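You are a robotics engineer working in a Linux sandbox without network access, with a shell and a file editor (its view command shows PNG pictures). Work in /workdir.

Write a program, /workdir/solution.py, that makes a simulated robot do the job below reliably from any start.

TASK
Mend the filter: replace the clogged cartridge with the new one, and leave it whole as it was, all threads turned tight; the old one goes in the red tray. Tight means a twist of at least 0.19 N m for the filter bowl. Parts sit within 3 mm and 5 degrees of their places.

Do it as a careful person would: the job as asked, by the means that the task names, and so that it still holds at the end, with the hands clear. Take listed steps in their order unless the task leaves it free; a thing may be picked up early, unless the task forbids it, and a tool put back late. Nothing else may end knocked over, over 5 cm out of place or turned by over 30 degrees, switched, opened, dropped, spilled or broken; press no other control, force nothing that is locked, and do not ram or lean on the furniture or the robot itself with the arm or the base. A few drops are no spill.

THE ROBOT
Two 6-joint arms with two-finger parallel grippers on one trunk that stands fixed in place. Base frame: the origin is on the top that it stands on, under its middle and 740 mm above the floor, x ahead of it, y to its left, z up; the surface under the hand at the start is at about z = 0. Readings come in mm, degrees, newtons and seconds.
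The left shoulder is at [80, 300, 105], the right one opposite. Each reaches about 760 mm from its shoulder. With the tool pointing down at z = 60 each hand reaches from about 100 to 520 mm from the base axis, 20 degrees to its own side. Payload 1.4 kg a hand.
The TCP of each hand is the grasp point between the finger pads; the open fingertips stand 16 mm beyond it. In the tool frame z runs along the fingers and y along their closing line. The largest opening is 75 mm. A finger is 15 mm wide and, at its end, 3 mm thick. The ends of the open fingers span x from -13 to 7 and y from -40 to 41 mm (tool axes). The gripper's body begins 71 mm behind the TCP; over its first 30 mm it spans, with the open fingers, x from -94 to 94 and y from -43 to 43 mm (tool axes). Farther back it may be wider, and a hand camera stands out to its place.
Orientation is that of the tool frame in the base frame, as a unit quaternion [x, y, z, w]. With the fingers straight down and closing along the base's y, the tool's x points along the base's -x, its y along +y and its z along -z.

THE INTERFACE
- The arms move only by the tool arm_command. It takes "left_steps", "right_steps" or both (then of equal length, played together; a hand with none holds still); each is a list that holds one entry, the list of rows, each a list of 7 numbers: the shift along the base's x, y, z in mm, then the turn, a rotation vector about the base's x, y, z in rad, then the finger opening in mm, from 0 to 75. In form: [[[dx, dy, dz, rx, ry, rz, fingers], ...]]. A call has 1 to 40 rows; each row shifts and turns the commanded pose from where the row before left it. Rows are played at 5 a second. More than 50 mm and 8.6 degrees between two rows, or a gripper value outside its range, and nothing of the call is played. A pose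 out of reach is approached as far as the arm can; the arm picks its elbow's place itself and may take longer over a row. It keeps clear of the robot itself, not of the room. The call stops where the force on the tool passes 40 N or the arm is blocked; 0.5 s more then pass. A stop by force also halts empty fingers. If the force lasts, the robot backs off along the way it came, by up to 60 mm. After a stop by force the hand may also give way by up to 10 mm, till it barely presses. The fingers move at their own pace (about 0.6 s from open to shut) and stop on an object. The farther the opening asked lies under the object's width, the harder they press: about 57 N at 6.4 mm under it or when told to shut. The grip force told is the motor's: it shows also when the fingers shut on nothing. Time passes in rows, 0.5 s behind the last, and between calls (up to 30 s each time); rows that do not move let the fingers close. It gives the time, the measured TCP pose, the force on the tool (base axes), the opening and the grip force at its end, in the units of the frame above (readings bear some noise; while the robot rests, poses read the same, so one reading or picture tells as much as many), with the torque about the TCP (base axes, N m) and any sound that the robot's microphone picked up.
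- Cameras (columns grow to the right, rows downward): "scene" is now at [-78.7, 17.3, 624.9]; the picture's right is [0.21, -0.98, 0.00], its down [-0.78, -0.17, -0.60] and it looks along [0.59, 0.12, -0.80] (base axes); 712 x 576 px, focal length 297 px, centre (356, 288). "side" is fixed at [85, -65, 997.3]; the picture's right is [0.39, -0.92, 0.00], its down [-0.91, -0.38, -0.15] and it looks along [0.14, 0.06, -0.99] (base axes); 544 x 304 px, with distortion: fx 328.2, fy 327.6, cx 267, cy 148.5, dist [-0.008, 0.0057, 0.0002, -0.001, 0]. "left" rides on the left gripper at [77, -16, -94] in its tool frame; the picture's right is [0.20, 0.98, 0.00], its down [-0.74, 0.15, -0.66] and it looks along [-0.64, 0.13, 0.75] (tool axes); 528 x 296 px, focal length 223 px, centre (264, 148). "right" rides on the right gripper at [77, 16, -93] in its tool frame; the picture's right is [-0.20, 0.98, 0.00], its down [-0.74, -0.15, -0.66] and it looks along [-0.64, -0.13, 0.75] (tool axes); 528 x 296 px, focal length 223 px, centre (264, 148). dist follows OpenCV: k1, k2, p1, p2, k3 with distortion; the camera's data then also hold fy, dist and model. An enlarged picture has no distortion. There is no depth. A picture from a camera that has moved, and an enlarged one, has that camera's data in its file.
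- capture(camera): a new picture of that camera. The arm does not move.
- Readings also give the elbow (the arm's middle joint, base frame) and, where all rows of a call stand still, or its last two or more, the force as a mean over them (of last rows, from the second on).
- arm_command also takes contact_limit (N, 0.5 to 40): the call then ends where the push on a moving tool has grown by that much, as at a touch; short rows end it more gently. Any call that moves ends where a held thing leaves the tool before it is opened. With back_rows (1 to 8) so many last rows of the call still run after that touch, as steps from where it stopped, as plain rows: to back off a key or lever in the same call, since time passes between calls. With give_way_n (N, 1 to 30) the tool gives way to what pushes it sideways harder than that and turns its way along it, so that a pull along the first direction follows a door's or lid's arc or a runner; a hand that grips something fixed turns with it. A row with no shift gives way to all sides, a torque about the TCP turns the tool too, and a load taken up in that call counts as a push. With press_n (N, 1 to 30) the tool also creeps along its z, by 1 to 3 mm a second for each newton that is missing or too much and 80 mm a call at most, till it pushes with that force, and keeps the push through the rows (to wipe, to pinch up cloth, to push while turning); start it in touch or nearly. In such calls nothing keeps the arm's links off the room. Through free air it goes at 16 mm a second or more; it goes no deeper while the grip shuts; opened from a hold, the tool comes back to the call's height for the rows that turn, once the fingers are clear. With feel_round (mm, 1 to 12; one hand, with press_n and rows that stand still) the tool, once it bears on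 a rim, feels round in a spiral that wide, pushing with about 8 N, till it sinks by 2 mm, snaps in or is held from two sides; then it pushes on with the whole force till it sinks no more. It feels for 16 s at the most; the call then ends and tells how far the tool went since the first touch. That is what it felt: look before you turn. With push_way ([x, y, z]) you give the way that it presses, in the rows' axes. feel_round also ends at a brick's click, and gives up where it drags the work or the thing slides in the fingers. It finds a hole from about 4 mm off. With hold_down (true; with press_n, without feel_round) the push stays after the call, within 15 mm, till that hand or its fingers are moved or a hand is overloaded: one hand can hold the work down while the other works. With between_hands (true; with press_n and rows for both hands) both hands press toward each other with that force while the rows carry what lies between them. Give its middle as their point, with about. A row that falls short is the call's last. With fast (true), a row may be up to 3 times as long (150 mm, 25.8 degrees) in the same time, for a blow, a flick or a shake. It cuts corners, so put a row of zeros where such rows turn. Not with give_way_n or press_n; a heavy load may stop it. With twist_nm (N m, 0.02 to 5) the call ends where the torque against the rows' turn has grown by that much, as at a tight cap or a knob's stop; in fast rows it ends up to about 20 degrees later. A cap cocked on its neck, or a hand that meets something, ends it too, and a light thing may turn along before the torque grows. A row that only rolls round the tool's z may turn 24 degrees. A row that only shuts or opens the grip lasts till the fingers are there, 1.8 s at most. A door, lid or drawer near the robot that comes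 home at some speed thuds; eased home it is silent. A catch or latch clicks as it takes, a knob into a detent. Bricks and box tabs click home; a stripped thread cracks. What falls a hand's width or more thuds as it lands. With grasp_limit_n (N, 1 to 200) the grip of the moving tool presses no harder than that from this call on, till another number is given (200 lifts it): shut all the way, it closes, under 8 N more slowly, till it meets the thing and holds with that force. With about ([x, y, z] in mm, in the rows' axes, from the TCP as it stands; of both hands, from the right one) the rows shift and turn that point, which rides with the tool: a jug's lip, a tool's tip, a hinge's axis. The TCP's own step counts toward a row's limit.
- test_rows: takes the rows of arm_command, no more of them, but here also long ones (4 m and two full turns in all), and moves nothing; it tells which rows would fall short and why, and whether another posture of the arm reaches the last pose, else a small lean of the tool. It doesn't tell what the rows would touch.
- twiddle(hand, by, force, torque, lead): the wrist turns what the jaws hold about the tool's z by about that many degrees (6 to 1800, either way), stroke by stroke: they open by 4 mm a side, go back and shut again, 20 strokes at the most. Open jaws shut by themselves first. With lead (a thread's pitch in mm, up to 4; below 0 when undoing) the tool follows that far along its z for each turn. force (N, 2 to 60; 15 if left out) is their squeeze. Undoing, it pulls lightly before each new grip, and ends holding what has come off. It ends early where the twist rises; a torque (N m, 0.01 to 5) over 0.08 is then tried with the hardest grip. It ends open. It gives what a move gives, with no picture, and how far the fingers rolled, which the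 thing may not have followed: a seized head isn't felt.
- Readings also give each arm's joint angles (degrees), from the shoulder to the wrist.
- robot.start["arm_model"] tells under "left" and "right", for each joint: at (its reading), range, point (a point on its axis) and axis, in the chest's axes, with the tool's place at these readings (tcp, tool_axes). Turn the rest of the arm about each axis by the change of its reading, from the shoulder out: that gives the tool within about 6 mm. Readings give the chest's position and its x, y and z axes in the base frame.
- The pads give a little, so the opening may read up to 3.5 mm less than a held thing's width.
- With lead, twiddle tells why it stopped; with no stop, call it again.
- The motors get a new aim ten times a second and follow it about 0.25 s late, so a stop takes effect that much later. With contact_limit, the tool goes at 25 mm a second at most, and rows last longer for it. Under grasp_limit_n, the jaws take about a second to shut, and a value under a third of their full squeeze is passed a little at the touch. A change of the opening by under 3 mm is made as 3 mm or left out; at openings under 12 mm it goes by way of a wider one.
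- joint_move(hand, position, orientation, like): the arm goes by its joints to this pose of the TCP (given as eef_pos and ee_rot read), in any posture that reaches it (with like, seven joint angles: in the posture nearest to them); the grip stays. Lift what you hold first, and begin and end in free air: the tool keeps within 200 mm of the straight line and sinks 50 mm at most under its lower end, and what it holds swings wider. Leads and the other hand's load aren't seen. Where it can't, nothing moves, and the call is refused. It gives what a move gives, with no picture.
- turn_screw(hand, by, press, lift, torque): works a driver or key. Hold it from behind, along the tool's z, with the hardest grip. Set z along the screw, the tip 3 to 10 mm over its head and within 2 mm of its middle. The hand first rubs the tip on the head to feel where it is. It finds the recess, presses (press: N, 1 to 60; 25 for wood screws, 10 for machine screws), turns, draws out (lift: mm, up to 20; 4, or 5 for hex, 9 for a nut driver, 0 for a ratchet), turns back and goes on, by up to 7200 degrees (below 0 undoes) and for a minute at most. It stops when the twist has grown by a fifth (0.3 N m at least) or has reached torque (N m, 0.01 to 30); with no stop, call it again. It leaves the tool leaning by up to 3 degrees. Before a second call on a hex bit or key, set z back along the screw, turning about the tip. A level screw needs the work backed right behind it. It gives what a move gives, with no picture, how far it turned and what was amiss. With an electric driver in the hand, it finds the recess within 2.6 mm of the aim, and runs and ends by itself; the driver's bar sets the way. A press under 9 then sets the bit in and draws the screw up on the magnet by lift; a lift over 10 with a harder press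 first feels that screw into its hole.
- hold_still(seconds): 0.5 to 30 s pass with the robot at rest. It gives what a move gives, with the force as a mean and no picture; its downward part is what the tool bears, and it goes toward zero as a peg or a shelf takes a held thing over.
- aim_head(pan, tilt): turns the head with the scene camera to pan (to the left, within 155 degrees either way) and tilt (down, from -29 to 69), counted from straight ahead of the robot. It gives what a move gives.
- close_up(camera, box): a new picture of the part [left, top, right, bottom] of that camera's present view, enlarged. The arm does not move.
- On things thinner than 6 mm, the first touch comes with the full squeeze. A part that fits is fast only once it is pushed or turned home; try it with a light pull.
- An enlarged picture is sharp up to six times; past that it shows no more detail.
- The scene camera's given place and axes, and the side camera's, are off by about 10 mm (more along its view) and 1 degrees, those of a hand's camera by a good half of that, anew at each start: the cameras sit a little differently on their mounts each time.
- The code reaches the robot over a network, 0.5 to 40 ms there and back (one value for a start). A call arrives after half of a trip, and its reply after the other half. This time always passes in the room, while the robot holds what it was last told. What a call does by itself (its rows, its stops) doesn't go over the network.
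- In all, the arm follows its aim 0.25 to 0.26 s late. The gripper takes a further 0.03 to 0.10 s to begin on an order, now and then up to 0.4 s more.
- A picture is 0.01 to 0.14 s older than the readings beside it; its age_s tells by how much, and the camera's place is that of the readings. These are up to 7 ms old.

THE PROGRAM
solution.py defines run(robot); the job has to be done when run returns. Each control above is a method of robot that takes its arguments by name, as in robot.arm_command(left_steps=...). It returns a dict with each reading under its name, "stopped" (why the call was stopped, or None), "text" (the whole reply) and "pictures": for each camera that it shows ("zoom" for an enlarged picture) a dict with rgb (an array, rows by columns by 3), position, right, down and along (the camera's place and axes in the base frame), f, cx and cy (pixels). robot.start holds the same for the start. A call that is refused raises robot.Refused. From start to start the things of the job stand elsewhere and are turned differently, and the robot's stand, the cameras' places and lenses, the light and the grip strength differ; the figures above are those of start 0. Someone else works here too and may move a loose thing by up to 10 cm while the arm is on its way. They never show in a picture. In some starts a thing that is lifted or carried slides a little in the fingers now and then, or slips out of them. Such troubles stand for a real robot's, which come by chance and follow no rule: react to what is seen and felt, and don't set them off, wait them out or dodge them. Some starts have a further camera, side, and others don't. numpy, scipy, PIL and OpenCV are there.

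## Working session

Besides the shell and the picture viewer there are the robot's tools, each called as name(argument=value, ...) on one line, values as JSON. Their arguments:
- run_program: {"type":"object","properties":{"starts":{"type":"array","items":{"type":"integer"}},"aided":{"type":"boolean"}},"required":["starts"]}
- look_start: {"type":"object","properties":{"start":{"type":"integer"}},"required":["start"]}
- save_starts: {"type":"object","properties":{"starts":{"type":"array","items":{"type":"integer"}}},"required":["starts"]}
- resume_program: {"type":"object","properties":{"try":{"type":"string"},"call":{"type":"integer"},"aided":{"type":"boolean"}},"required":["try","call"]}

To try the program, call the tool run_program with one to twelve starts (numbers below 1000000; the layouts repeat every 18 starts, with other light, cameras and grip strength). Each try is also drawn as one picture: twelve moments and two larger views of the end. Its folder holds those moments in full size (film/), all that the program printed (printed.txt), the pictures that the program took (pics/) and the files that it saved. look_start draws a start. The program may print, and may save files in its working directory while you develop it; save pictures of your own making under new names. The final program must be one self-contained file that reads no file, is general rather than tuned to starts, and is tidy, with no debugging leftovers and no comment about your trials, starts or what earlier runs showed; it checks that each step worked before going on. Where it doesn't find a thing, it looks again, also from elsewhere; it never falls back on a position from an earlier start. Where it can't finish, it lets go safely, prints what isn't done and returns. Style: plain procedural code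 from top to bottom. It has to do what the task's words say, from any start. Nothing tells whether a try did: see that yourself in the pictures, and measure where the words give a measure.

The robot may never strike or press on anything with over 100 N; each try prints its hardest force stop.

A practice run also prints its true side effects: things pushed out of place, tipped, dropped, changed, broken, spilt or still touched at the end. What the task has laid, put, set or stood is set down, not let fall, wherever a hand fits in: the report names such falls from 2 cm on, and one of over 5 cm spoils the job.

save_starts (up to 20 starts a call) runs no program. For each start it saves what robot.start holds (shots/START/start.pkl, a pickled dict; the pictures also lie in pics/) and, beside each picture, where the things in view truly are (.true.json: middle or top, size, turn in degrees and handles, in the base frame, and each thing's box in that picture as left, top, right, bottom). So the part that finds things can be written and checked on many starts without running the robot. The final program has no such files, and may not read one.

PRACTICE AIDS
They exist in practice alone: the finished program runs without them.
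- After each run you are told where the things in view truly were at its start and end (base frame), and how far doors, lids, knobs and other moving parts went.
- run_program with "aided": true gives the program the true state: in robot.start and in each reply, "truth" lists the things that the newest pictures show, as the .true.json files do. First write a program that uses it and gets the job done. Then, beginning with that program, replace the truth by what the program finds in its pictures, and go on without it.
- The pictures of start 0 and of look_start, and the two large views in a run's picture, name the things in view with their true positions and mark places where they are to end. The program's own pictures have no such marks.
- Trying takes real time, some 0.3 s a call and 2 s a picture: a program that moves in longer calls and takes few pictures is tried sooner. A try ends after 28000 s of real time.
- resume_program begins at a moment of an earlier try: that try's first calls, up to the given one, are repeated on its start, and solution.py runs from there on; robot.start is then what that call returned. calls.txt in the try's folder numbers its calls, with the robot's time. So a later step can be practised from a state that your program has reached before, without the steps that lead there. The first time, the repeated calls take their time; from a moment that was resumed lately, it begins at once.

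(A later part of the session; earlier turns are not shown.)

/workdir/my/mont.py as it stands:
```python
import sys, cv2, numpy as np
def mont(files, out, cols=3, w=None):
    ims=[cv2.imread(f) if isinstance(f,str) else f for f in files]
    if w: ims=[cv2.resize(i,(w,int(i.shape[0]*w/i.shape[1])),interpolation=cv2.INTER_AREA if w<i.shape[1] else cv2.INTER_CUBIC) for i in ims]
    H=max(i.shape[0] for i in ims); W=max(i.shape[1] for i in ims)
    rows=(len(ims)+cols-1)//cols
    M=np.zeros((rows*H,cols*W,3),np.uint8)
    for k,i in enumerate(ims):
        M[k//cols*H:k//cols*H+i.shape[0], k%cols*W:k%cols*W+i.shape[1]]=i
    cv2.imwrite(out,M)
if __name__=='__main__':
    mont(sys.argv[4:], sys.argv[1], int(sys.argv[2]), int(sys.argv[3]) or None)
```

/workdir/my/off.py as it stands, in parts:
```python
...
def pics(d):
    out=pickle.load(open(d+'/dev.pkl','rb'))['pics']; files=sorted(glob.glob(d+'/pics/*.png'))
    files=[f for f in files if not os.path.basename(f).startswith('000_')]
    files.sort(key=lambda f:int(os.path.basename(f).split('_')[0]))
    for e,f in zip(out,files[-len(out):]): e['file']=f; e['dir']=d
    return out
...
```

```bash
cd /workdir; cat src/1_geometry.py src/2_shapes.py
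```

```text
"""Replace the cartridge of the filter.

All lengths are mm and all angles degrees. A pose is a 4 x 4 matrix. The origin of a round part is
the middle of its foot, with z along its axis. One Kalman filter holds the errors of the arms, the
cameras and the things; it is fed by fitting the outlines of known shapes to the pictures.
"""
import itertools

import cv2
import numpy as np
from scipy.spatial.transform import Rotation

HANDS = ("left", "right")
PARTS = ("bowl", "cap", "old", "new")
THINGS = ("scene", "left camera", "right camera", "board", "head", "tray") + PARTS
SLOT = {name: np.arange(6) + 6 * i for i, name in enumerate(THINGS)}
SLOT.update({hand: np.arange(15) + 15 * i + 6 * len(THINGS) for i, hand in enumerate(HANDS)})

NAMES = {"bowl": "bowl", "cap": "cap", "old": "old cartridge", "new": "new cartridge", "tray": "tray"}
SIZE = {"bowl": (28, 81), "cap": (20, 16), "old": (16, 70), "new": (16, 70)}  # radius, height
SEAT = {"bowl": 57, "cap": 118, "old": 56, "new": 56}  # the height of a part's foot in the filter
THREAD_START = 66  # that of the bowl where it lies loose on its thread
BOARD_TOP, PLATE, TRAY_FLOOR = 12, 9, 4  # thicknesses
PINCH = 9  # how far beyond the TCP the fingers take a part's axis
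PEGS = ((-47, -170), (81, -255))
ATTEMPTS = 18
UP = np.array([0.0, 0.0, 1.0])

JOINTS = [0, 1, 3, 4, 5, 6]  # the readings list one more, which is fixed
MIDDLE = np.array([0, 10, 85, 70, 90, 0])
STIFFNESS = np.radians([80, 80, 80, 10, 10, 10])  # N m a degree
ARM_ERRORS = np.r_[5, 5, 4, 1.5, 1.2, 1.2, 2.5, 2.5, 2.5, 1.2, 1.5, 1, 0.8, 0.6, 0.4]  # shift, joint offsets, gains
MOUNT_ERRORS = [6, 5, 6, 0.5, 0.5, 0.5]

S = {}  # the robot, its last reply and all that is known so far


class Trouble(Exception):
    """A step did not work."""


# ---------------------------------------------------------------- poses

def turn(axis, degrees):
    x, y, z = axis
    k = np.array([[0, -z, y], [z, 0, -x], [-y, x, 0.0]]) / np.sqrt(x * x + y * y + z * z)
    a = np.radians(degrees)
    return np.eye(3) + np.sin(a) * k + (1 - np.cos(a)) * k @ k


def turn_by(vector):
    size = np.linalg.norm(vector)
    return turn(vector, size) if size > 1e-9 else np.eye(3)


def turn_between(new, old):
    return np.degrees(Rotation.from_matrix(new[:3, :3] @ old[:3, :3].T).as_rotvec())


def aligning(way, goal):
    """The least turn that takes one direction to another."""
    axis = np.cross(way, goal)
    return turn(axis + 1e-12, np.degrees(np.arctan2(np.linalg.norm(axis), way @ goal)))


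def frame(origin=(0, 0, 0), axes=np.eye(3)):
    pose = np.eye(4)
    pose[:3, :3], pose[:3, 3] = axes, origin
    return pose


def inverse(pose):
    return frame(-pose[:3, :3].T @ pose[:3, 3], pose[:3, :3].T)


def carry(pose, points):
    return np.asarray(points, float) @ pose[:3, :3].T + pose[:3, 3]


def above(pose, height):
    return frame((0, 0, height)) @ pose


def tool_axes(heading, lean=0.0):
    """The fingers point down and, by the lean, toward the heading; they close across it."""
    return turn(UP, heading) @ turn((0, 1, 0), -lean) @ np.diag([-1.0, 1.0, -1.0])


def flipped(part):
    return frame((0, 0, SIZE[part][1]), turn((1, 0, 0), 180))


def camera_pose(picture):
    axes = np.column_stack([picture[k] for k in ("right", "down", "along")])
    return frame(picture["position"], Rotation.from_matrix(axes).as_matrix())


def read_pose(hand):
    reply = S["reply"]
    return frame(reply[hand + "_eef_pos"], Rotation.from_quat(reply[hand + "_ee_rot"]).as_matrix())


# ---------------------------------------------------------------- the arms' joints

def forward(hand, joints):
    """The tool's pose, and a point on each joint's axis and its direction."""
    arm = S[hand]
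    pose, points, axes = np.eye(4), [], []
    for point, axis, angle in zip(arm["points"], arm["axes"], joints - arm["at"]):
        points.append(carry(pose, point))
        axes.append(pose[:3, :3] @ axis)
        rotation = turn(axis, angle)
        pose = pose @ frame(point - rotation @ point, rotation)
    return pose @ arm["tool"], np.array(points), np.array(axes)


def solve(hand, pose, joints):
    for _ in range(30):
        now, points, axes = forward(hand, joints)
        miss = np.r_[pose[:3, 3] - now[:3, 3], 200 * np.radians(turn_between(pose, now))]
        if np.abs(miss).max() < 0.01:
            return joints
        slope = np.vstack([np.cross(axes, now[:3, 3] - points).T, 200 * axes.T])
        step = np.degrees(np.linalg.solve(slope.T @ slope + 4 * np.eye(6), slope.T @ miss))
        joints = joints + step / max(1, np.abs(step).max() / 25)
    return np.full(6, np.nan)


def bearing(hand, point):
    way = np.asarray(point)[:2] - S[hand]["points"][0, :2]
    return np.degrees(np.arctan2(way[1], way[0]))


def joints_for(hand, pose, near=None):
    """What the motors read when the tool truly is at this pose."""
    shift, offset, gain = np.split(S["x"][SLOT[hand]], [3, 9])
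    if near is None:
        near = MIDDLE + np.eye(6)[0] * bearing(hand, pose[:3, 3]) * S[hand]["axes"][0, 2]
    return MIDDLE + (solve(hand, frame(-shift) @ pose, near) - offset - MIDDLE) / (1 + gain / 60)


def margin(hand, joints):
    """How far the joints stay from their limits."""
    low, high = S[hand]["range"].T
    return np.nan_to_num(np.min(np.minimum(joints - low, high - joints)), nan=-99)


def leeway(hand, joints):
    """The same, but no more than a degree for each 4 mm between the gripper and the arm's own base and upper arm."""
    if margin(hand, joints) < 0:
        return margin(hand, joints)
    pose, points, _ = forward(hand, joints)
    foot = points[0] * (1, 1, 0)
    body = np.vstack([np.linspace(points[1], points[2], 25), np.linspace(foot - (0, 112, 0), foot + (0, 112, 0), 20)])
    balls = carry(pose, [(82, -18 * np.sign(foot[1]), -118), (-54, 0, -49)])
    gap = (np.linalg.norm(body[:, None] - balls, axis=2) - (63, 124)).min()
    return min(margin(hand, joints), (gap - S["caution"]) / 4)


def true_pose(hand, joints, x=None):
    shift, offset, gain = np.split((S["x"] if x is None else x)[SLOT[hand]], [3, 9])
    return frame(shift) @ forward(hand, joints + offset + gain * (joints - MIDDLE) / 60)[0]


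# ---------------------------------------------------------------- where things are

def place(name, x=None, known=None):
    """The pose of a hand or thing in the base frame."""
    x = S["x"] if x is None else x
    known = {} if known is None else known
    if name is None:
        return np.eye(4)
    if name in HANDS and name not in known:
        known[name] = true_pose(name, S[name]["joints"], x)
    if name not in known:
        pose, error = S[name]["pose"], x[SLOT[name]]
        local = frame(pose[:3, 3] + error[:3], turn_by(error[3:]) @ pose[:3, :3])
        known[name] = place(S[name]["holder"], x, known) @ local
    return known[name]


def holders(name):
    """The thing, what it rides on, and so on down to a hand or the bench."""
    if name is None:
        return []
    return [name] + ([] if name in HANDS else holders(S[name]["holder"]))


def riders(name):
    """The thing and what is fixed to it; for a hand's camera, the fingers that show how it sits."""
    if name == "board":
        return ["head", "board"]
    if name.endswith("camera"):
        return [S[name]["holder"]]
    return [name] + [part for part in PARTS if part in S and S[part]["holder"] == name]


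def other(hand):
    return HANDS[1 - HANDS.index(hand)]


def doubt(name, spread, pivot=None):
    """Widen an estimate. A thing turns about its origin or about a pivot in its holder's frame."""
    root = np.diag(np.asarray(spread, float))
    if pivot is not None:
        root[:3, 3:] = np.cross(np.radians(root[3:, 3:]), S[name]["pose"][:3, 3] - pivot).T
    S["P"][np.ix_(SLOT[name], SLOT[name])] += root @ root.T


def assume(name, pose, holder, spread, pivot=None):
    """Start the estimate of a thing anew, at this pose in its holder's frame."""
    S[name] = dict(pose=pose, holder=holder)
    S["x"][SLOT[name]] = S["P"][SLOT[name]] = S["P"][:, SLOT[name]] = 0
    doubt(name, spread, pivot)


def take_reply(reply):
    S["reply"] = reply
    for hand in HANDS:
        rough = np.array(reply[hand + "_joint angles"])[JOINTS]
        fine = solve(hand, read_pose(hand), rough)
        S[hand]["joints"] = rough if np.isnan(fine).any() else fine


def forget():
    """Drop all that has been seen: only the robot's own figures and their errors are left."""
    for name in THINGS:
        S.pop(name, None)
    size = sum(map(len, SLOT.values()))
    S.update(x=np.zeros(size), P=np.zeros((size, size)), thread="started")
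    for hand in HANDS:
        doubt(hand, ARM_ERRORS)
        assume(hand + " camera", S[hand]["mount"], hand, MOUNT_ERRORS)
    assume("scene", camera_pose(S["views"]["scene"]), None, [8, 8, 12, 1, 1, 1])


def begin(robot):
    start = robot.start
    S.clear()
    S.update(robot=robot, reply=start, views=dict(start["pictures"]), trunk=start["chest position"][:2], caution=0)
    chest = frame(start["chest position"], np.array(start["chest axes"]).T)
    for hand in HANDS:
        model = start["arm_model"][hand]
        axes = np.array(model["axis"])[JOINTS] @ chest[:3, :3].T
        tool = frame(model["tcp"], Rotation.from_matrix(np.array(model["tool_axes"]).T).as_matrix())
        S[hand] = dict(at=np.array(model["at"])[JOINTS], range=np.array(model["range"])[JOINTS],
                       points=carry(chest, np.array(model["point"])[JOINTS]), tool=chest @ tool,
                       axes=axes / np.linalg.norm(axes, axis=1, keepdims=True),
                       mount=inverse(read_pose(hand)) @ camera_pose(start["pictures"][hand]),
                       aim=read_pose(hand), lead=np.zeros(6), opening=75, failed=[])
    take_reply(start)
    for hand in HANDS:
        S[hand]["goal"] = S[hand]["seen at"] = S[hand]["joints"]


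# ---------------------------------------------------------------- shapes

def lathe(*profile):
    angles = np.linspace(0, 2 * np.pi, 40, endpoint=False)
    return np.array([(radius * np.cos(a), radius * np.sin(a), z) for radius, z in profile for a in angles])


def box(xs, ys, zs):
    return np.array(list(itertools.product(xs, ys, zs)), float)


def solid(points, cue=None, layer=0, front=None):
    """A convex piece. The cue is what sets it off in a picture; a higher layer hides a lower one.
    A piece with a front is seen from that side alone."""
    return dict(points=np.asarray(points, float), cue=cue, layer=layer, front=front)


def cartridge(radius, pleats, rings):
    pieces = [solid(lathe((radius - 0.4, 4), (radius - 0.4, 66)), pleats, 5)]
    for end, way in ((0, -1), (70, 1)):
        pieces += [solid(lathe((radius, end), (radius, end - 4 * way)), rings, 5),
                   solid(lathe((radius, end)), "any", 5.2, way * UP), solid(lathe((5.6, end)), "any", 5.4, way * UP)]
    return pieces


def build_shapes():
    board = [solid(np.vstack([box((-130, 130), range(-300, 301, 50), (0, BOARD_TOP)),
                              box(range(-130, 131, 52), (-300, 300), (0, BOARD_TOP))]), "warm")]
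    head = [solid(np.vstack([box((-50, 50), (-80, 80), (12, 20)), box((-49, 49), (-79, 79), (21,))]), "cool", 1),
            solid(lathe((34, 21), (34, 53), (33.2, 54.8), (31.3, 55.6)), "cool", 2),
            solid(lathe((26.2, 55.6)), "warm", 3), solid(lathe((23, 57), (23, 72)), None, 4)]
    for side in (-1, 1):
        for profile, cue, layer in ((((12.6, 25), (12.6, 47)), "cool", 2), (((14, 47), (14, 57)), None, 3),
                                    (((9.5, 57), (9.5, 66.5)), "warm", 2)):
            head.append(solid(lathe(*profile)[:, [0, 2, 1]] * (1, side, 1) + (0, 0, 37), cue, layer))
        for block in (box((50, 61), (56, 75), (12, 24)), box((26, 44), (80, 91), (12, 24))):
            head += [solid(block * (end, side, 1), None, 2) for end in (-1, 1)]
    tray = [solid(np.vstack([lathe((7, 0), (9, 30)) + corner for corner in box((-55, 55), (-55, 55), (0,))]), "red", 2)]
    rib = box((26.2, 28.4), (-1.05, 1.05), (17.7, 74.9))
    bowl = [solid(lathe((27, 0), (27, 77.6), (24, 80.6)), "cool", 5)]
    bowl += [solid(rib @ turn(UP, a).T, "bright", 7, turn(UP, a)[:, 0]) for a in range(0, 360, 45)]
    cap = [solid(lathe((20, 0), (20, 15), (19, 16)), "orange", 6)]
    hollow = [solid(lathe((16.5, 0)), "any", 6.2, -UP)]
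    old = cartridge(16, "rust", "brown")
    new = cartridge(16.3, "white", "white")  # white looks a little wider than it is
    return dict(board=board, head=head, tray=tray, bowl=bowl, cap=cap + hollow, old=old, new=new)


SHAPES = build_shapes()


def solids(name):
    if name == "cap" and S["cap"]["holder"] == "old":
        return SHAPES[name][:1]
    if name not in HANDS:
        return SHAPES[name]
    tip = [(6.1, 0, 16), (-4.5, 0, 16), (6.1, 2.5, 16), (-4.5, 2.5, 16)]
    middle = [(6.4, 0.9, -10.8), (6.4, 7.2, -10.8), (-16.7, 0, 2.3)]
    base = [(6.3, 2.9, -43), (6.3, 20.8, -43), (-57.8, 2.8, -43)]
    root = base + [(7, 25, -55), (7, 22, -75), (-70, 22, -75), (-70, 3, -75), (20, 3, -75)]
    pieces = [solid(box((-70, 18), (-60, 60), (-85, -71)), None, 9)]
    for side in (-1, 1):
        for points, cue, layer in ((tip + middle, "dark", 8), (middle + base, "dark", 8), (root, None, 9)):
            pieces.append(solid((np.array(points) + (0, width(name) / 2, 0)) * (1, side, 1), cue, layer))
    return pieces


def width(hand):
    return S["reply"][hand + "_grip_width"]
```

```bash
cd /workdir; cat src/3_fit.py src/4_motion.py; cat my/a4.py; cat my/build.py
```

```text
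# ---------------------------------------------------------------- fitting outlines to pictures

def project(picture, points):
    return points[..., :2] / np.maximum(points[..., 2:], 1) * picture["f"] + (picture["cx"] - 0.5, picture["cy"] - 0.5)


def cue_image(picture, cue, blur):
    store = picture.setdefault("cues", {})
    if (cue, blur) not in store:
        red, green, blue = cv2.split(cv2.GaussianBlur(picture["rgb"].astype(np.float32), (0, 0), blur))
        total = red + green + blue + 30
        warmth, redness, light = (red - blue) / total, (red - green) / total, np.log(total)
        store[cue, blur] = {"warm": warmth, "cool": -warmth, "red": redness,
                            "blue": (blue - np.maximum(red, green)) / total,
                            "orange": np.minimum(redness, 1.5 * (green - blue) / total) + 0.3 * warmth,
                            "brown": np.minimum(warmth, 0.15) - np.maximum(redness - 0.22, 0) - 0.1 * light,
                            "rust": (0.4 * np.minimum(warmth, 0.15) - 0.03 * light
                                     - np.minimum(np.abs(2 * redness - warmth - 0.1), 0.16)),
                            "bright": 0.15 * light - 0.3 * np.maximum(warmth, 0),
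                            "any": 0.15 * light - 0.3 * warmth,
                            "dark": -0.15 * light - 0.5 * np.abs(warmth),
                            "white": 0.2 * light - 0.5 * np.abs(warmth)}[cue]
    return store[cue, blur]


def sample(image, pixels):
    flat = pixels.astype(np.float32).reshape(len(pixels), -1, 2)
    values = cv2.remap(image, flat, None, cv2.INTER_LINEAR, borderMode=cv2.BORDER_REPLICATE)
    return values.reshape(pixels.shape[:-1] + image.shape[2:])


def in_view(picture, names, x=None):
    """The poses of these things in the frame of the picture's camera."""
    known = {}
    view = inverse(place(picture["camera"], x, known))
    return np.array([view @ place(name, x, known) for name in names])


def outline(picture, names, gap, x=None):
    """Points along the unhidden outlines of these things, or None if there are hardly any."""
    shown = list(names) + [name for name in tuple(SHAPES) + HANDS if name in S and name not in names]
    size = np.array(picture["rgb"].shape[1::-1])
    hulls = []
    for owner, (name, pose) in enumerate(zip(shown, in_view(picture, shown, x))):
        for piece in solids(name):
            points = carry(pose, piece["points"])
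            points = points[points[:, 2] > 15]
            if len(points) >= 3 and (piece["front"] is None or pose[:3, :3] @ piece["front"] @ points[0] < 0):
                points = points[cv2.convexHull(project(picture, points).astype(np.float32), returnPoints=False)[:, 0]]
                pixels = project(picture, points)
                sides = np.roll(pixels, -1, axis=0) - pixels
                lengths = np.linalg.norm(sides, axis=1) + 1e-9
                hulls.append((owner, piece, points, pixels, lengths, sides[:, ::-1] * (1, -1) / lengths[:, None]))
    found = []
    for owner, piece, points, _, lengths, normals in hulls:
        if owner >= len(names) or piece["cue"] is None:
            continue
        ends = np.cumsum(lengths)
        along = np.arange(2.0, min(ends[-1], 1e5), 4.0)
        k = np.searchsorted(ends, along)
        a, b, share = points[k], points[(k + 1) % len(points)], 1 - (ends[k] - along) / lengths[k]
        spots = a + (b - a) * (share * a[:, 2] / (share * a[:, 2] + (1 - share) * b[:, 2]))[:, None]
        pixels = project(picture, spots)
        keep = np.flatnonzero(((pixels > 3) & (pixels < size - 4)).all(axis=1))
        for its_owner, cover, its_points, corners, _, its_normals in hulls:
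            if cover is not piece and cover["layer"] >= piece["layer"] and len(keep):
                outside = (pixels[keep] @ its_normals.T - (corners * its_normals).sum(axis=1)).max(axis=1)
                behind = its_owner != owner and spots[keep, 2] < its_points[:, 2].min() - 8
                joined = (its_owner, cover["layer"]) == (owner, piece["layer"])
                keep = keep[behind | (outside > (-0.3 if joined else gap))]
        found += [(owner, piece["cue"], spots[i], pixels[i], normals[k[i]]) for i in keep]
    if len(found) >= 12:
        return dict(zip(("owner", "cue", "spot", "pixel", "normal"), map(np.array, zip(*found))))
    return None


def edge_offsets(picture, line, reach):
    """How far outside each outline point the picture's edge lies, and how clear it is."""
    steps = np.arange(-reach - 1.5, reach + 1.6, 0.5)
    pixel, normal = line["pixel"], line["normal"]
    grid = (pixel[:, None, None] + steps[:, None, None] * normal[:, None, None]
            + np.array([[-1.3], [0], [1.3]]) * (normal[:, ::-1] * (1, -1))[:, None, None])
    profile = np.zeros((len(pixel), len(steps)))
    for cue in set(line["cue"]):
        mine = line["cue"] == cue
        profile[mine] = sample(cue_image(picture, cue, 0.7), grid[mine]).mean(axis=2)
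    drop, steps = profile[:, :-4] - profile[:, 4:], steps[2:-2]
    drop = np.where(line["cue"][:, None] == "any", np.abs(drop), drop)
    peaks = (drop[:, 1:-1] >= drop[:, :-2]) & (drop[:, 1:-1] >= drop[:, 2:])
    merit = peaks * np.minimum(drop[:, 1:-1], 0.1 + 0.2 * drop[:, 1:-1]) * np.exp(-0.5 * (steps[1:-1] / reach) ** 2)
    best = merit.argmax(axis=1) + 1
    before, top, after = (drop[np.arange(len(pixel)), best + k] for k in (-1, 0, 1))
    fine = np.clip(0.25 * (after - before) / np.maximum(2 * top - before - after, 1e-6), -0.25, 0.25)
    return steps[best] + fine, np.clip((top - 0.01) / 0.03, 0, 1) * (merit.max(axis=1) > 0)


def best_shift(picture, line, reach):
    """The shift in pixels that lays the whole outline best on the picture, and its score."""
    steps = np.linspace(-reach, reach, int(min(reach, 30)) + 1)
    shifts = np.stack(np.meshgrid(steps, steps), axis=-1).reshape(-1, 2)
    score = np.zeros(len(shifts))
    for cue in set(line["cue"]):
        mine = line["cue"] == cue
        image, normal = cue_image(picture, cue, 2.0), 4 * line["normal"][mine][:, None]
        grid = line["pixel"][mine][:, None] + shifts
        drop = np.clip(sample(image, grid - normal) - sample(image, grid + normal), -0.12, 0.12)
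        score += (np.abs(drop) if cue == "any" else drop).sum(axis=0)
    best = np.argmax(score * (1 - 0.1 * (shifts ** 2).sum(axis=1) / reach ** 2))
    return shifts[best], score[best] / len(line["cue"])


def observe(picture, names, hunt=0, enough=0.5):
    """Fit these things' outlines to the picture. Gives the share of them that lies on an edge;
    if that is enough, the estimate takes the picture in."""
    prior, spread, x = S["x"], S["P"], S["x"].copy()
    free = np.unique(np.concatenate([SLOT[k] for name in (picture["camera"], *names) for k in holders(name)]))
    poses = in_view(picture, names)
    moves = np.array([(in_view(picture, names, x + 0.01 * unit) - poses) / 0.01 for unit in np.eye(len(x))[free]])
    moves = (moves @ np.linalg.inv(poses))[:, :, :3]
    compact = [name for name in names if name != "board"]
    rounds = [(reach, compact) for reach in (0, 12, 6)[:2 if compact == names else 3] if hunt]
    rounds += [(reach, names) for reach in (12, 8, 6, 4, 3, 2, 2)[compact == names:]]
    for reach, some in rounds:
        line = outline(picture, some, 2 + 0.5 * (reach or 8), x)
        if line is None and some != names:
            continue
        if line is None:
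            return 0.0
        spot, normal = line["spot"], line["normal"]
        if reach:
            offset, trust = edge_offsets(picture, line, reach)
        else:
            offset, trust = normal @ best_shift(picture, line, hunt)[0], np.full(len(spot), 10 / len(spot))
        across = np.c_[normal, -(normal * spot[:, :2]).sum(axis=1) / spot[:, 2]] * picture["f"] / spot[:, 2:]
        slope = np.zeros((len(spot), len(x)))
        slope[:, free] = np.einsum("ni,fnij,nj->nf", across, moves[:, line["owner"]], np.c_[spot, np.ones(len(spot))])
        step = np.zeros(len(x))
        for _ in range(5):
            weight = 0.3 * trust / (1 + ((offset - slope @ step) / (0.3 * (reach or 999))) ** 2)
            after = np.linalg.solve(np.eye(len(x)) + spread @ slope.T @ (weight[:, None] * slope), spread)
            step = prior + after @ slope.T @ (weight * (offset + slope @ (x - prior))) - x
        x += step
    share = np.mean((trust > 0.3) & (np.abs(offset - slope @ step) < 1.3))
    if share >= enough:
        S["x"], S["P"] = x, (after + after.T) / 2
    return share


def take_picture(camera, points=None):
    """A picture; given points in the base frame, an enlarged one that just holds them."""
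    for hand in HANDS:
        moved = np.abs(S[hand]["joints"] - S[hand]["seen at"])
        doubt(hand, np.r_[0.1, 0.1, 0.1, 0.02 + np.sqrt(0.001 * moved), np.zeros(6)])
        S[hand]["seen at"] = S[hand]["joints"]
    whole, name = S["views"][camera], camera if camera == "scene" else camera + " camera"
    if points is None:
        return dict(S["robot"].capture(camera=camera)["pictures"][camera], camera=name)
    pixels = project(whole, carry(inverse(place(name)), points))
    size = np.array(whole["rgb"].shape[1::-1])
    span = size * np.clip((np.ptp(pixels, axis=0) / size).max(), 1 / 6, 1)
    corner = np.clip((pixels.min(axis=0) + pixels.max(axis=0) - span) / 2, 0, size - span)
    part = [int(v) for v in (*corner, *(corner + span))]
    return dict(S["robot"].close_up(camera=camera, box=part)["pictures"]["zoom"], camera=name)


def on_plane(picture, pixels, height):
    """Where the rays through these pixels meet a level plane."""
    camera = place(picture["camera"])
    flat = (np.atleast_2d(pixels) - (picture["cx"] - 0.5, picture["cy"] - 0.5)) / picture["f"]
    rays = np.c_[flat, np.ones(len(flat))] @ camera[:3, :3].T
    return camera[:3, 3] + rays * (height - camera[2, 3]) / np.minimum(rays[:, 2:], -1e-3)


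# ---------------------------------------------------------------- keeping clear

def held_by(hand):
    return [part for part in PARTS if part in S and hand in holders(part)]


def holding(hand):
    return S[hand]["opening"] == 0 and width(hand) > 22


def rims(parts):
    """Points round the ends of these parts."""
    return np.vstack([carry(place(part), lathe((SIZE[part][0], 0), SIZE[part])[::2]) for part in parts])


def skin(hand, opening, load=True):
    """Points on the gripper, its camera and what it holds, in the tool frame."""
    finger = np.array([(6, 3, 16), (-5, 3, 16), (6, 7, -11), (-17, 2, 2), (-37, 3, -20), (6, 14, -27),
                       (6, 21, -43), (-25, 12, -43), (-58, 3, -43), (6, 25, -60), (-70, 22, -70)]) + (0, opening / 2, 0)
    points = [finger, finger * (1, -1, 1), box((-94, -60, -25, 20), range(-60, 61, 30), (-71,)),
              box((65, 90), (-28, 0, 28), (-82, -106))]
    if load and held_by(hand):
        points.append(carry(inverse(place(hand)), rims(held_by(hand))))
    return np.vstack(points)


def posts(hand, without=()):
    """All that stands in this hand's way, as upright posts: x, y, radius and top."""
    rows = [(*S["trunk"], 60, 700), (*S[other(hand)]["points"][0, :2], 62 + S["caution"], 700)]
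    fixed = dict(head=[(0, 0, 36, 72), (0, 50, 20, 52), (0, -50, 20, 52), (0, 40, 68, 25), (0, -40, 68, 25)],
                 tray=[(x, y, 42, 42) for x in (-32, 32) for y in (-32, 32)],
                 board=[(x, y, 6, 24) for x, y in PEGS] + [(60, y, 130, 120) for y in (-460, 460)])
    for name, members in fixed.items():
        if name in S and name not in without:
            rows += [(*carry(place(name), (x, y, 0))[:2], radius, top) for x, y, radius, top in members]
    for part in PARTS:
        if part in S and part not in without and holders(part)[-1] not in HANDS:
            radius, height = SIZE[part]
            top = rims([part])[:, 2].max()
            rows += [(*carry(place(part), (0, 0, share * height))[:2], radius, top) for share in (0.1, 0.5, 0.9)]
    return np.array(rows)


def room(points, things):
    """The least distance from these points to those posts."""
    beside = np.linalg.norm(points[:, None, :2] - things[:, :2], axis=2) - things[:, 2]
    return np.maximum(beside, points[:, None, 2] - things[:, 3]).min()


def in_tray(points):
    return "tray" in S and (np.abs(carry(inverse(place("tray")), points)[..., :2]) < 60).all(axis=-1)


def ground(points):
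    """The height of the bench, the board or the tray's floor under these points."""
    height = BOARD_TOP * (np.abs(carry(inverse(place("board")), points)[..., :2]) < (130, 300)).all(axis=-1)
    plate = (np.abs(carry(inverse(place("head")), points)[..., :2]) < (50, 80)).all(axis=-1)
    return height + PLATE * plate + TRAY_FLOOR * in_tray(points)


def relief(points):
    """The same with the tray's wall and the leaflet, which leans back behind the board."""
    x, y, _ = carry(inverse(place("board")), points).T
    wall = np.abs(np.abs(carry(inverse(place("tray")), points)[:, :2]).max(axis=1) - 60) < 7
    return np.max([ground(points), 44 * wall, (np.abs(y) < 235) * (x - 174) / 0.65], axis=0)


def possible(hand, pose, rise, without, opening, gap=8):
    """Whether the gripper fits in at this pose and the arm can rise straight from it."""
    local = skin(hand, opening, load=False)
    points = carry(pose, local)
    return ((points[:, 2] - relief(points) > 0.08 * np.hypot(local[:, 0], local[:, 2]) - 2.5).all()
            and room(points, posts(hand, ["tray", *without])) > gap
            and all(leeway(hand, joints_for(hand, above(pose, height))) > 2.5 for height in (rise, 0, rise / 2)))


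# ---------------------------------------------------------------- moving

def row_between(old, new, opening):
    return [float(v) for v in (*(new[:3, 3] - old[:3, 3]), *np.radians(turn_between(new, old)), opening)]


def drive(paths, pace=1.0, **options):
    """Play each hand's list of joint angles. Gives the reason if the call was stopped."""
    tracks = {}
    for hand, path in paths.items():
        corners = [solve(hand, S[hand]["aim"], S[hand]["joints"]), *path]
        tracks[hand] = np.vstack([np.linspace(*pair, 6, endpoint=False) for pair in zip(corners, path)] + [path[-1]])
    if min(margin(hand, track) for hand, track in tracks.items()) < -90:
        raise Trouble("a pose is out of reach")
    need = 1e-6
    for hand, track in tracks.items():
        poses = [forward(hand, joints)[0] for joints in track]
        rows = np.array([row_between(*pair, 0) for pair in zip(poses, poses[1:])])
        shifts, turns = (np.linalg.norm(rows[:, k:k + 3], axis=1) for k in (0, 3))
        bends = np.abs(np.diff(track, axis=0)).max(axis=1)
        need = np.maximum(need, np.max([shifts / 30, turns / 0.11, bends / 7], axis=0))
    clock = np.r_[0, np.cumsum(need)] / pace
    count = int(clock[-1]) + 1
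    marks = np.interp(np.arange(1, count + 1) / count * clock[-1], clock, range(len(clock)))
    for chunk in np.array_split(marks, count // 40 + 1):
        steps, aims = {}, {}
        for hand, track in tracks.items():
            low, high = S[hand]["range"].T
            joints = np.column_stack([np.interp(chunk, range(len(track)), column) for column in track.T])
            poses = [S[hand]["aim"]] + [forward(hand, np.clip(j, low + 1.2, high - 1.2))[0] for j in joints]
            steps[hand + "_steps"] = [[row_between(*pair, S[hand]["opening"]) for pair in zip(poses, poses[1:])]]
            aims[hand] = poses[-1]
        take_reply(S["robot"].arm_command(**steps, **options))
        stopped = S["reply"]["stopped"] or ("out of reach" if "out of reach" in S["reply"]["text"] else None)
        for hand in tracks:
            S[hand]["aim"] = read_pose(hand) if stopped else aims[hand]
        if stopped:
            S["caution"] += 6 * ("would meet" in S["reply"]["text"])
            for hand in tracks:
                S[hand].update(goal=S[hand]["joints"], lead=np.zeros(6))
            return stopped
    return None


def must(stopped):
    if stopped:
        raise Trouble(stopped)


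def straight(hand, pose, count):
    """Joint angles along the straight way from the hand's last goal to this pose."""
    joints = S[hand]["goal"]
    old, path = true_pose(hand, joints), []
    for share in np.arange(1, count + 1) / count:
        between = frame(old[:3, 3] + share * (pose[:3, 3] - old[:3, 3]),
                        turn_by(share * turn_between(pose, old)) @ old[:3, :3])
        joints = joints_for(hand, between, joints)
        path.append(joints)
    if margin(hand, np.array(path)) < -1:
        raise Trouble("a pose is out of reach")


def yielding(hand, force):
    """How far the command must lie beyond the goal for the soft joints to press with this force."""
    pose, points, axes = forward(hand, S[hand]["goal"])
    return np.cross(axes, pose[:3, 3] - points) @ np.asarray(force, float) / 1000 / STIFFNESS


def glide(hand, pose, pace=0.5):
    path = straight(hand, pose, 4)
    S[hand]["goal"] = path[-1]
    must(drive({hand: path + S[hand]["lead"]}, pace))


def press(hand, force):
    must(drive({hand: [S[hand]["goal"] + S[hand]["lead"] + yielding(hand, force)]}, 0.2))


def reach(hand, pose, within=1.2):
    """Glide through free air, then make up for what the joints lag."""
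    glide(hand, pose)
    arm = S[hand]
    for _ in range(4):
        now = place(hand)
        if np.linalg.norm((arm["aim"] - read_pose(hand))[:3, 3]) > 22:
            raise Trouble("something is in the way")
        if np.linalg.norm(pose[:3, 3] - now[:3, 3]) < within and np.linalg.norm(turn_between(pose, now)) < 0.7 * within:
            break
        arm["lead"] = np.clip(arm["lead"] + 0.8 * (arm["goal"] - arm["joints"]), -2, 2)
        must(drive({hand: [arm["goal"] + arm["lead"]]}))


def step_up(hand, joints):
    """The joints' turn that raises the TCP by some 2 mm: straight up, else with the wrist still, else by the elbow."""
    pose, points, axes = forward(hand, joints)
    slope = np.vstack([np.cross(axes, pose[:3, 3] - points).T, axes.T])
    for free in ([1, 2, 3], [1, 2]):
        step = np.zeros(6)
        step[free] = np.degrees(np.linalg.lstsq(slope[:, free], np.r_[2 * UP, 0, 0, 0], rcond=None)[0])
        if np.abs(step).max() < 2 and leeway(hand, joints + step) > min(4, leeway(hand, joints) - 0.001):
            return step
    return -0.5 * np.eye(6)[2]


def travel(hand, pose):
    """Go up as far as the things on the way ask, across and down to this pose."""
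    goal = joints_for(hand, pose)
    if margin(hand, goal) < 0:
        raise Trouble("a pose is out of reach")
    points, things = skin(hand, width(hand)), posts(hand)
    ends = np.array([S[hand]["joints"], goal])
    for height in range(35, 200, 15):
        for end in ends:
            for _ in range(40):
                if carry(true_pose(hand, end), points)[:, 2].min() >= height:
                    break
                end += step_up(hand, end)
        swept = np.vstack([carry(true_pose(hand, joints), points) for joints in np.linspace(*ends, 25)])
        if room(swept, things) > 16 and swept[:, 2].min() > 28:
            break
    middle = ends.mean(axis=0)
    for _ in range(5):
        if min(leeway(hand, joints) for end in ends for joints in np.linspace(middle, end, 5)[:-1]) < 2:
            middle[2] -= 4
    S[hand].update(goal=goal, lead=np.zeros(6))
    must(drive({hand: [ends[0], middle, ends[1], goal]}, 0.7 if holding(hand) else 1.0))


def set_fingers(hand, opening, force=200):
    S[hand]["opening"] = opening
    rows = [[0.0] * 6 + [float(opening)]] * 2
    take_reply(S["robot"].arm_command(**{hand + "_steps": [rows]}, grasp_limit_n=force))


def rest(hand):
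    """Take an empty hand out of the way of the other one and of the head camera."""
    side = np.sign(S[hand]["points"][0, 1])
    point = S[hand]["points"][0] * (1, 1, 0) + turn(UP, 15 * side) @ (230, 0, 240)
    if np.linalg.norm(place(hand)[:3, 3] - point) > 30 and not holding(hand):
        travel(hand, frame(point, tool_axes(15 * side, 25)))
from off import *
import copy,re
from multiprocessing import Pool
G=fit.__globals__
def one(d):
    out=[]
    for e in pics(d):
        T=e['truth']; st=e['stack']
        if st[-1]=='look_on_head' and e['state']['cap']['holder']=='head' and e['state']['new']['holder']=='head' and e['state']['bowl']['holder']=='board' and 'centring cap' in T and T['centring cap']['centre'][2]>120 and st[-2] in('fit_part','take_stock','pick'):
            p=load(e)
            if p['f']<300: continue
            r=[]
            for play in (0.6,4):
                load(e); sh=fit(p,'cap',[[frame((118+k)*UP)] for k in (0,4.5,9)],'head',[.6,.6,3,play,play,4],None,8,.4); c,t=est_rel('cap'); r+=[round(float(v),2) for v in (sh,c[2],t)]
            out.append(('cap',d[-3:],e['n'],p['camera'][0],T['centring cap']['centre'][2],T['centring cap']['tilt'],r))
        if st[-2:]==['take_stock','look_at'] or st[-2:]==['find_part','look_at']:
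            t=T.get('filter bowl'); p=load(e)
            if t is None or t['tilt']%180>1 or t['centre'][2]>60 or p['camera']!='scene' or 'filter head' not in T and 0: continue
            H=e['state']; c=np.array(t['centre'],float)-HEAD[d]+place('head')[:3,3]; px=project(p,carry(inverse(place('scene')),c))
            if np.abs(px-np.array(p['rgb'].shape[1::-1])/2).max()>60: continue
            pose=inverse(place('board'))@frame(c-40.5*UP); r=[]
            for q in (pose,pose@flipped('bowl')):
                load(e); s=[]
                for k in range(2):
                    s.append(round(float(fit(p,'bowl',[spins('bowl',q)],'board',[6,6,.5,.7,.7,6],carry(q,40*UP),36,.2)),2)); q=inverse(place('board'))@place('bowl')
                r.append(s)
            out.append(('bowl',d[-3:],e['n'],t['tilt'],r))
    return out
D=sorted(glob.glob('/workdir/runs/045_*')+glob.glob('/workdir/runs/041_*'))
HEAD={}
for d in D:
    HEAD[d]=next(np.array(e['truth']['filter head']['centre'])*(1,1,0) for e in pics(d) if 'filter head' in e['truth'])
if __name__=='__main__':
    R=[r for o in Pool(2).imap(one,D) for r in o]; seen=set()
    for r in sorted(R,key=lambda r:r[0]):
        k=(r[0],r[1],r[3] if r[0]=='bowl' else r[5]>3 and r[2])
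        if k not in seen: print(*r); seen.add(k)
import sys,glob,pickle,zlib,base64
s=''.join(open(f).read() for f in sorted(glob.glob('/workdir/src/[0-9]*.py')))
a=sys.argv[1:]
if a and a[0]=='final': open('/workdir/solution.py','w').write(s); sys.exit()
open('/workdir/my/lib.py','w').write(s)
if a and a[0]!='-': s+=open(a[0]).read()
if len(a)>1:
    st=pickle.load(open(a[1]+'/dev.pkl','rb'))['states']; k=[k for k in st if k[0]==int(a[2])][0]
    s+=f"\nRESUME={base64.b64encode(zlib.compress(pickle.dumps(st[k])))!r}\nRESUME_CALL={k[0]}\n"
open('/workdir/solution.py','w').write(s+open('/workdir/my/devtail.py').read())
```

```bash
cd /workdir; cat my/devtail.py; echo ------; cat my/e43.py; echo ------; cat my/sum.py; cat my/w.sh; cat my/off.py
```

```text
import pickle, time, traceback, os
np.set_printoptions(precision=1, suppress=True, linewidth=200)
DEV = dict(out=None, calls=0, pics=[], truth={}, depth=0, states={})
TRUE = {'bowl':'filter bowl','cap':'centring cap','old':'clogged cartridge','new':'new cartridge','head':'filter head','tray':'red tray'}
def say(*a):
    print(f"[{DEV['calls']} {S['reply']['t'] if S else 0}]", ' '*DEV['depth'], *a, file=DEV['out'], flush=True)
def snapshot():
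    import copy
    d={k:copy.deepcopy(v) for k,v in S.items() if k not in('robot','views','reply')}
    d['reply']={k:v for k,v in S['reply'].items() if k not in('pictures','truth','arm_model')}
    d['views']={k:{a:(b if a!='rgb' else np.zeros(b.shape[:2]+(0,),np.uint8)) for a,b in v.items() if a!='cues'} for k,v in S['views'].items()}
    return d
class Spy:
    def __init__(s, r): s.r=r; s.start=r.start; s.Refused=r.Refused
    def __getattr__(s, n):
        def f(**k):
            r=getattr(s.r,n)(**k); DEV['calls']+=1
            if n in('capture','close_up'): DEV['truth']={t['name']:t for t in r.get('truth') or []}
            if r.get('stopped'): say('STOPPED',r['stopped'])
            extra=[l for l in r['text'].split('\n') if not l.startswith(('left_','right_','chest','head','t:')) and 'allow a turn' not in l or 'reach' in l] if n not in('capture','close_up') else []
            if extra: say('TEXT',extra)
            return r
        return f
def true_rel(part):
    t,h=DEV['truth'].get(TRUE[part]),DEV['truth'].get('filter head') or DEV.get('head')
    if h: DEV['head']=h
    if not t or not h: return None
    return np.array(t['centre'])-np.array(h['centre'])*(1,1,0),t['tilt'],t['yaw']
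def est_rel(part):
    T=place(part); H=place('head'); yaw=np.degrees(np.arctan2(H[1,0],H[0,0]))
    return turn(UP,-yaw)@(carry(T,(0,0,SIZE[part][1]/2))-H[:3,3]),np.degrees(np.arccos(np.clip(T[2,2],-1,1)))
def compare(part):
    t=true_rel(part); e=est_rel(part)
    return f'{part}: est {e[0]} tilt {e[1]:.1f}'+(f' ERR {e[0]-t[0]} true tilt {t[1]}' if t else '')
def show(hand,tag=''):
    r=S['reply']; a=S[hand]; G=true_pose(hand,a['goal']); N=place(hand)
    say(tag,hand,'at',N[:3,3],'off',N[:3,3]-G[:3,3],turn_between(N,G),'F',r[hand+'_contact_force'],'T',r[hand+'_wrist_torque'],'w',r[hand+'_grip_width'],r[hand+'_gripper_force'],'q',a['joints'].round(0))
_observe,_take=observe,take_picture
def take_picture(camera,points=None):
    p=_take(camera,points); p['n']=DEV['calls']
    DEV['pics'].append(dict(n=DEV['calls'],pic={k:v for k,v in p.items() if k!='rgb'},state=snapshot(),truth=DEV['truth'],stack=[f.name for f in traceback.extract_stack() if f.name!='g'][-5:-1]))
    return p
def observe(picture,names,*a,**k):
    cam=picture['camera']; h=cam.split()[0]; ref=h if h in HANDS else cam
    b=inverse(place('head'))@place(ref) if 'head' in S else None; t=time.time()
    r=_observe(picture,names,*a,**k)
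    d='' if b is None else ((inverse(place('head'))@place(ref))[:3,3]-b[:3,3],turn_between(inverse(place('head'))@place(ref),b))
    say('observe',picture.get('n'),h,names,f'share {r:.2f}',*d,*[compare(p) for p in names if p in PARTS])
    return r
def traced(name):
    f=globals()[name]
    def g(*a,**k):
        say('>',name,*[x for x in a if isinstance(x,(str,int,float))]); 
        if DEV['depth']<2: DEV['states'][DEV['calls'],name]=snapshot()
        DEV['depth']+=1
        try: return f(*a,**k)
        except Trouble as e:
            say('TROUBLE',e); raise
        finally: DEV['depth']-=1
    globals()[name]=g
def shown(name):
    f=globals()[name]
    def g(hand,*a,**k):
        n=DEV['calls']; r=f(hand,*a,**k); show(hand,f"{name}({DEV['calls']-n})"); return r
    globals()[name]=g
for _n in ('find_filter','find_tray','calibrate','pick','park','set_down','unscrew','split','insert','screw_down','rest','fetch','locate','stand_up','remove_bowl','remove_cap','discard_old','fit_part','take_stock','give_up','final_check','search','meet','pull_apart','survey'):
    if _n in globals(): traced(_n)
for _n in ('reach','press','set_fingers'): shown(_n)
_run=run
def run(robot):
    DEV['out']=open('log.txt','w'); t=time.time()
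    try:
        if 'RESUME' in globals():
            import base64,zlib
            S.clear(); S.update(pickle.loads(zlib.decompress(base64.b64decode(RESUME)))); S['robot']=Spy(robot); DEV['calls']=RESUME_CALL
            resumed()
        else: _run(Spy(robot))
    except Exception:
        say(traceback.format_exc()); print(traceback.format_exc()[-300:])
    say('real',time.time()-t,'cpu',time.process_time())
    pickle.dump(dict(pics=DEV['pics'],states=DEV['states']),open('dev.pkl','wb'))
------

def resumed():
    global ATTEMPTS
    ATTEMPTS=5
    work()
------
import sys,glob,re
for d in sorted(glob.glob(f'/workdir/runs/{sys.argv[1]}*'),key=lambda d:int(d.split('start')[1])):
    L=open(d+'/log.txt').read().split('\n'); out=[]; cur=None; last=None
    for l in L:
        m=re.match(r'\[(\d+) ([\d.]+)\]',l)
        if not m:
            if l.strip(): out.append('!'+l.strip()[:80])
            continue
        n=int(m[1])
        if '> fit_part' in l: cur=l.split()[4]; out.append(f'{n}:{cur}'); 
        elif re.search(r'> (screw_down|take_stock|stand_up|unscrew|remove_cap)',l):
            out.append(f'{n}:'+l.split()[3]); cur=cur if 'stand_up' in l else None
        elif cur and re.search(r"observe \d+ \w+ \['head', 'board'\]",l): out[-1]+='.'
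        elif 'DROPPED' in l: out.append(f'\n     {n} '+l[l.index('DROPPED'):])
        elif 'TROUBLE' in l and l.split('TROUBLE')[1]!=last: last=l.split('TROUBLE')[1]; out.append(f'\n     {n} <<{last[:75]}>>')
        elif 'STOPPED' in l and 'torque grew' not in l and 'held thing' not in l: out.append(f'\n     {n} STOP {l[-140:-50]}')
        if 'TROUBLE' not in l: last=None
    s=int(d.split('start')[1]); print(s,f'(L{s%18})',' '.join(out))
#!/bin/bash
# w.sh RUN a b [grep]
awk -F'[][ ]' -v a=$2 -v b=$3 '$2>=a && $2<=b' /workdir/runs/$1/log.txt | grep -v "> rest" | sed -E 's/ T \[[^]]*\]//; s/\[[-0-9. ]*\] \[[-0-9. ]*\] (cap|new|bowl|old):/\1:/; s/  +/ /g; s/^\[([0-9]+) [0-9.]+\]/\1/; s/ q \[.*//' | grep -E "${4:-.}" | cut -c1-${5:-150} | uniq
import sys,pickle,glob,json,time,os
sys.path.insert(0,'/workdir/my')
exec(open('/workdir/my/lib.py').read())
from mont import mont
np.set_printoptions(precision=1,suppress=True,linewidth=200)
def draw(pic,names,scale=1.5,gap=2,im=None):
    if im is None: im=cv2.resize(np.ascontiguousarray(pic['rgb'][:,:,::-1]),None,fx=scale,fy=scale,interpolation=cv2.INTER_CUBIC)
    line=outline(pic,names,gap)
    if line:
        off,tr=edge_offsets(pic,line,2)
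        for p,o,t in zip(line['pixel'],off,tr):
            cv2.circle(im,tuple(int(v) for v in ((p+.5)*scale-.5)*8),8,(0,255,0) if t>.3 and abs(o)<1.3 else (255,0,255),-1,cv2.LINE_AA,3)
    return im
def pics(d):
    out=pickle.load(open(d+'/dev.pkl','rb'))['pics']; files=sorted(glob.glob(d+'/pics/*.png'))
    files=[f for f in files if not os.path.basename(f).startswith('000_')]
    files.sort(key=lambda f:int(os.path.basename(f).split('_')[0]))
    for e,f in zip(out,files[-len(out):]): e['file']=f; e['dir']=d
    return out
def load(e):
    import copy
    S.clear(); S.update(copy.deepcopy(e['state'])); return dict(e['pic'],rgb=cv2.imread(e['file'])[:,:,::-1].copy())
def est_rel(part):
    T=place(part); H=place('head'); yaw=np.degrees(np.arctan2(H[1,0],H[0,0]))
    return turn(UP,-yaw)@(carry(T,(0,0,SIZE[part][1]/2))-H[:3,3]),np.degrees(np.arccos(np.clip(T[2,2],-1,1)))
```

```bash
cd /workdir/my; timeout 500 python3 a4.py 2>&1 | grep '^cap' | cut -c1-120
```

```text
cap 208 290 r 126.0 0 [0.97, 125.65, 0.15, 0.9, 125.68, 0.92]
cap 209 470 r 126.0 1 [0.82, 126.36, 0.1, 0.85, 126.38, 0.29]
cap 210 260 r 126.0 0 [0.9, 124.77, 0.14, 0.89, 124.67, 1.11]
cap 213 414 r 128.0 9 [0.56, 127.23, 0.19, 0.84, 128.23, 7.89]
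cap 213 436 s 128.0 9 [0.58, 126.01, 0.2, 1.0, 125.41, 8.04]
cap 213 439 r 128.0 9 [0.53, 128.2, 0.16, 0.96, 127.84, 8.45]
cap 214 328 r 126.0 0 [0.97, 126.63, 0.19, 0.92, 126.77, 1.25]
cap 215 330 r 126.0 1 [0.93, 125.5, 0.09, 0.94, 125.48, 0.47]
cap 216 316 r 126.0 0 [0.96, 124.9, 0.27, 0.95, 124.6, 1.84]
cap 217 257 r 126.0 0 [0.88, 125.01, 0.24, 0.91, 124.89, 1.94]
cap 218 310 r 126.0 1 [0.79, 125.83, 0.25, 0.82, 125.58, 2.53]
cap 219 339 r 126.0 0 [0.83, 124.75, 0.23, 0.82, 124.96, 1.43]
cap 306 580 r 126.0 0 [0.69, 124.82, 0.48, 0.7, 124.57, 1.37]
cap 307 274 r 126.0 0 [0.95, 125.37, 0.43, 0.94, 124.9, 1.58]
cap 308 242 r 128.0 10 [0.48, 132.37, 0.18, 0.94, 128.64, 10.1]
cap 308 248 s 128.0 10 [0.57, 127.13, 0.14, 1.0, 126.71, 8.84]
cap 308 251 r 128.0 10 [0.46, 132.42, 0.11, 0.96, 128.35, 10.25]
cap 308 257 r 128.0 10 [0.57, 128.45, 0.2, 0.94, 129.19, 10.46]
cap 308 493 r 126.0 1 [0.76, 126.34, 0.15, 0.85, 126.39, 2.01]
cap 309 306 r 126.0 0 [0.92, 124.34, 0.22, 0.91, 124.2, 0.78]
cap 313 274 r 126.0 0 [0.97, 125.59, 0.2, 0.98, 125.51, 0.6]
cap 315 264 r 126.0 0 [0.86, 125.11, 0.14, 0.82, 124.8, 1.86]
cap 316 288 r 128.0 7 [0.57, 128.83, 0.43, 0.91, 128.71, 7.35]
cap 320 264 r 126.0 1 [0.96, 125.46, 0.19, 0.97, 125.79, 0.88]
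cap 321 300 r 126.0 0 [0.78, 125.51, 0.26, 0.8, 125.54, 2.04]
cap 322 256 r 126.0 0 [0.86, 125.97, 0.21, 0.82, 125.68, 2.63]
cap 323 261 r 126.0 1 [0.95, 125.4, 0.31, 0.94, 125.13, 1.34]
```

```bash
cd /workdir/my; python3 sum.py 045 | cut -c1-330 | head -60; python3 - <<'E'
from off import *
import glob
ims=[]
for d,ns in (('045_start308',(242,251)),('045_start316',(288,)),('045_start307',(274,))):
    for e in pics('/workdir/runs/'+d):
        if e['n'] in ns: ims.append(cv2.imread(e['file']))
h=min(i.shape[0] for i in ims); ims=[cv2.resize(i,(528,296)) for i in ims]
cv2.imwrite('/workdir/my/v1.png',np.vstack([np.hstack(ims[:2]),np.hstack(ims[2:4])]))
E
```

```text
306 (L0) 27:unscrew 129:remove_cap 188:new 188:stand_up... 215:cap 215:stand_up......... 
     300 << the cap does not go in>> 300:take_stock 374:cap 374:stand_up......... 
     466 << the cap does not go in>> 466:take_stock 492:cap 492:stand_up........ 580:bowl 580:stand_up.... 
     645 << stopped in row 7 (right hand): the held thing left the tool; the commanded>> 645:take_stock 659:bowl 659:stand_up...... 731:screw_down 797:take_stock
307 (L1) 27:unscrew 121:remove_cap 184:new 184:stand_up... 211:cap 211:stand_up..... 274:bowl 274:stand_up... 302:screw_down 367:take_stock
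308 (L2) 27:unscrew 119:remove_cap 182:new 182:stand_up... 208:cap 208:stand_up... 
     242 << the cap does not sit in its place>> 242:take_stock 253:cap 253:stand_up... 
     291 << the cap does not sit in its place>> 291:take_stock 306:new 306:stand_up...... 385:cap 385:stand_up........ 493:bowl 493:stand_up... 524:screw_down 591:take_stock
309 (L3) 27:unscrew 118:remove_cap 184:new 184:stand_up...... 257:cap 257:stand_up.... 306:bowl 306:stand_up... 338:screw_down 403:take_stock
313 (L7) 27:unscrew 122:remove_cap 184:new 184:stand_up... 211:cap 211:stand_up..... 274:bowl 274:stand_up... 310:screw_down 374:take_stock
315 (L9) 27:unscrew 126:remove_cap 189:new 189:stand_up... 218:cap 218:stand_up.... 264:bowl 264:stand_up... 294:screw_down 359:take_stock
316 (L10) 27:unscrew 
     100 << the bowl is not where it was>> 100:take_stock 
     123 << stopped in row 5 (right hand): the held thing left the tool; the commanded>> 123:take_stock 
     126 << the bowl slipped out of the fingers>> 126:take_stock 160:remove_cap 221:new 221:stand_up... 250:cap 250:stand_up... 288:bowl 288:stand_up..... 344:screw_down 407:take_stock
319 (L13) 27:unscrew 130:remove_cap 189:new 189:stand_up. 
     193 << the new cartridge is not where it was>> 193:take_stock 206:new 206:stand_up. 
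     211 << out of reach>> 211:take_stock 221:new 221:stand_up 
     223 << out of reach>> 223:take_stock 233:new 233:stand_up. 
     238 << out of reach>> 238:take_stock 248:new 248:stand_up. 
     258 << out of reach>> 258:take_stock 268:new 268:stand_up. 
     274 << out of reach>> 274:take_stock 284:new 284:stand_up 
     286 << out of reach>> 286:take_stock 296:new 296:stand_up. 
     302 << out of reach>> 302:take_stock 312:new 312:stand_up. 
     318 << out of reach>> 318:take_stock 328:new 328:stand_up 
     330 << out of reach>> 330:take_stock 340:new 340:stand_up. 
     346 << out of reach>> 346:take_stock 356:new 356:stand_up. 
     365 << out of reach>> 365:take_stock 375:new 375:stand_up. 
     381 << out of reach>> 381:take_stock 391:new 391:stand_up 
     393 << out of reach>> 393:take_stock 403:new 403:stand_up. 
     409 << out of reach>> 409:take_stock 419:new 419:stand_up. 
     424 << out of reach>> 424:take_stock 434:new 434:stand_up 
     436 << out of reach>> 436:take_stock 446:new 446:stand_up 
     448 << out of reach>>
320 (L14) 
     9 << the filter was not found>> 36:unscrew 129:remove_cap 194:new 194:stand_up... 226:cap 226:stand_up... 264:bowl 264:stand_up... 293:screw_down 359:take_stock
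321 (L15) 27:unscrew 
     110 << the bowl is not where it was>> 110:take_stock 144:remove_cap 203:new 203:stand_up... 229:cap 229:stand_up. 
     239 << stopped in row 3 (right hand): the held thing left the tool; the commanded>> 239:take_stock 257:cap 257:stand_up.... 300:bowl 300:stand_up... 327:screw_down 392:take_stock
322 (L16) 27:unscrew 130:remove_cap 192:new 192:stand_up... 218:cap 218:stand_up... 256:bowl 256:stand_up. 
     260 << the bowl is not where it was>> 260:take_stock 281:bowl 281:stand_up.... 
     324 << the bowl is not where it was>> 324:take_stock 338:bowl 338:stand_up...... 409:screw_down 470:take_stock
323 (L17) 27:unscrew 122:remove_cap 187:new 187:stand_up... 216:cap 216:stand_up... 261:bowl 261:stand_up... 292:screw_down 356:take_stock
```

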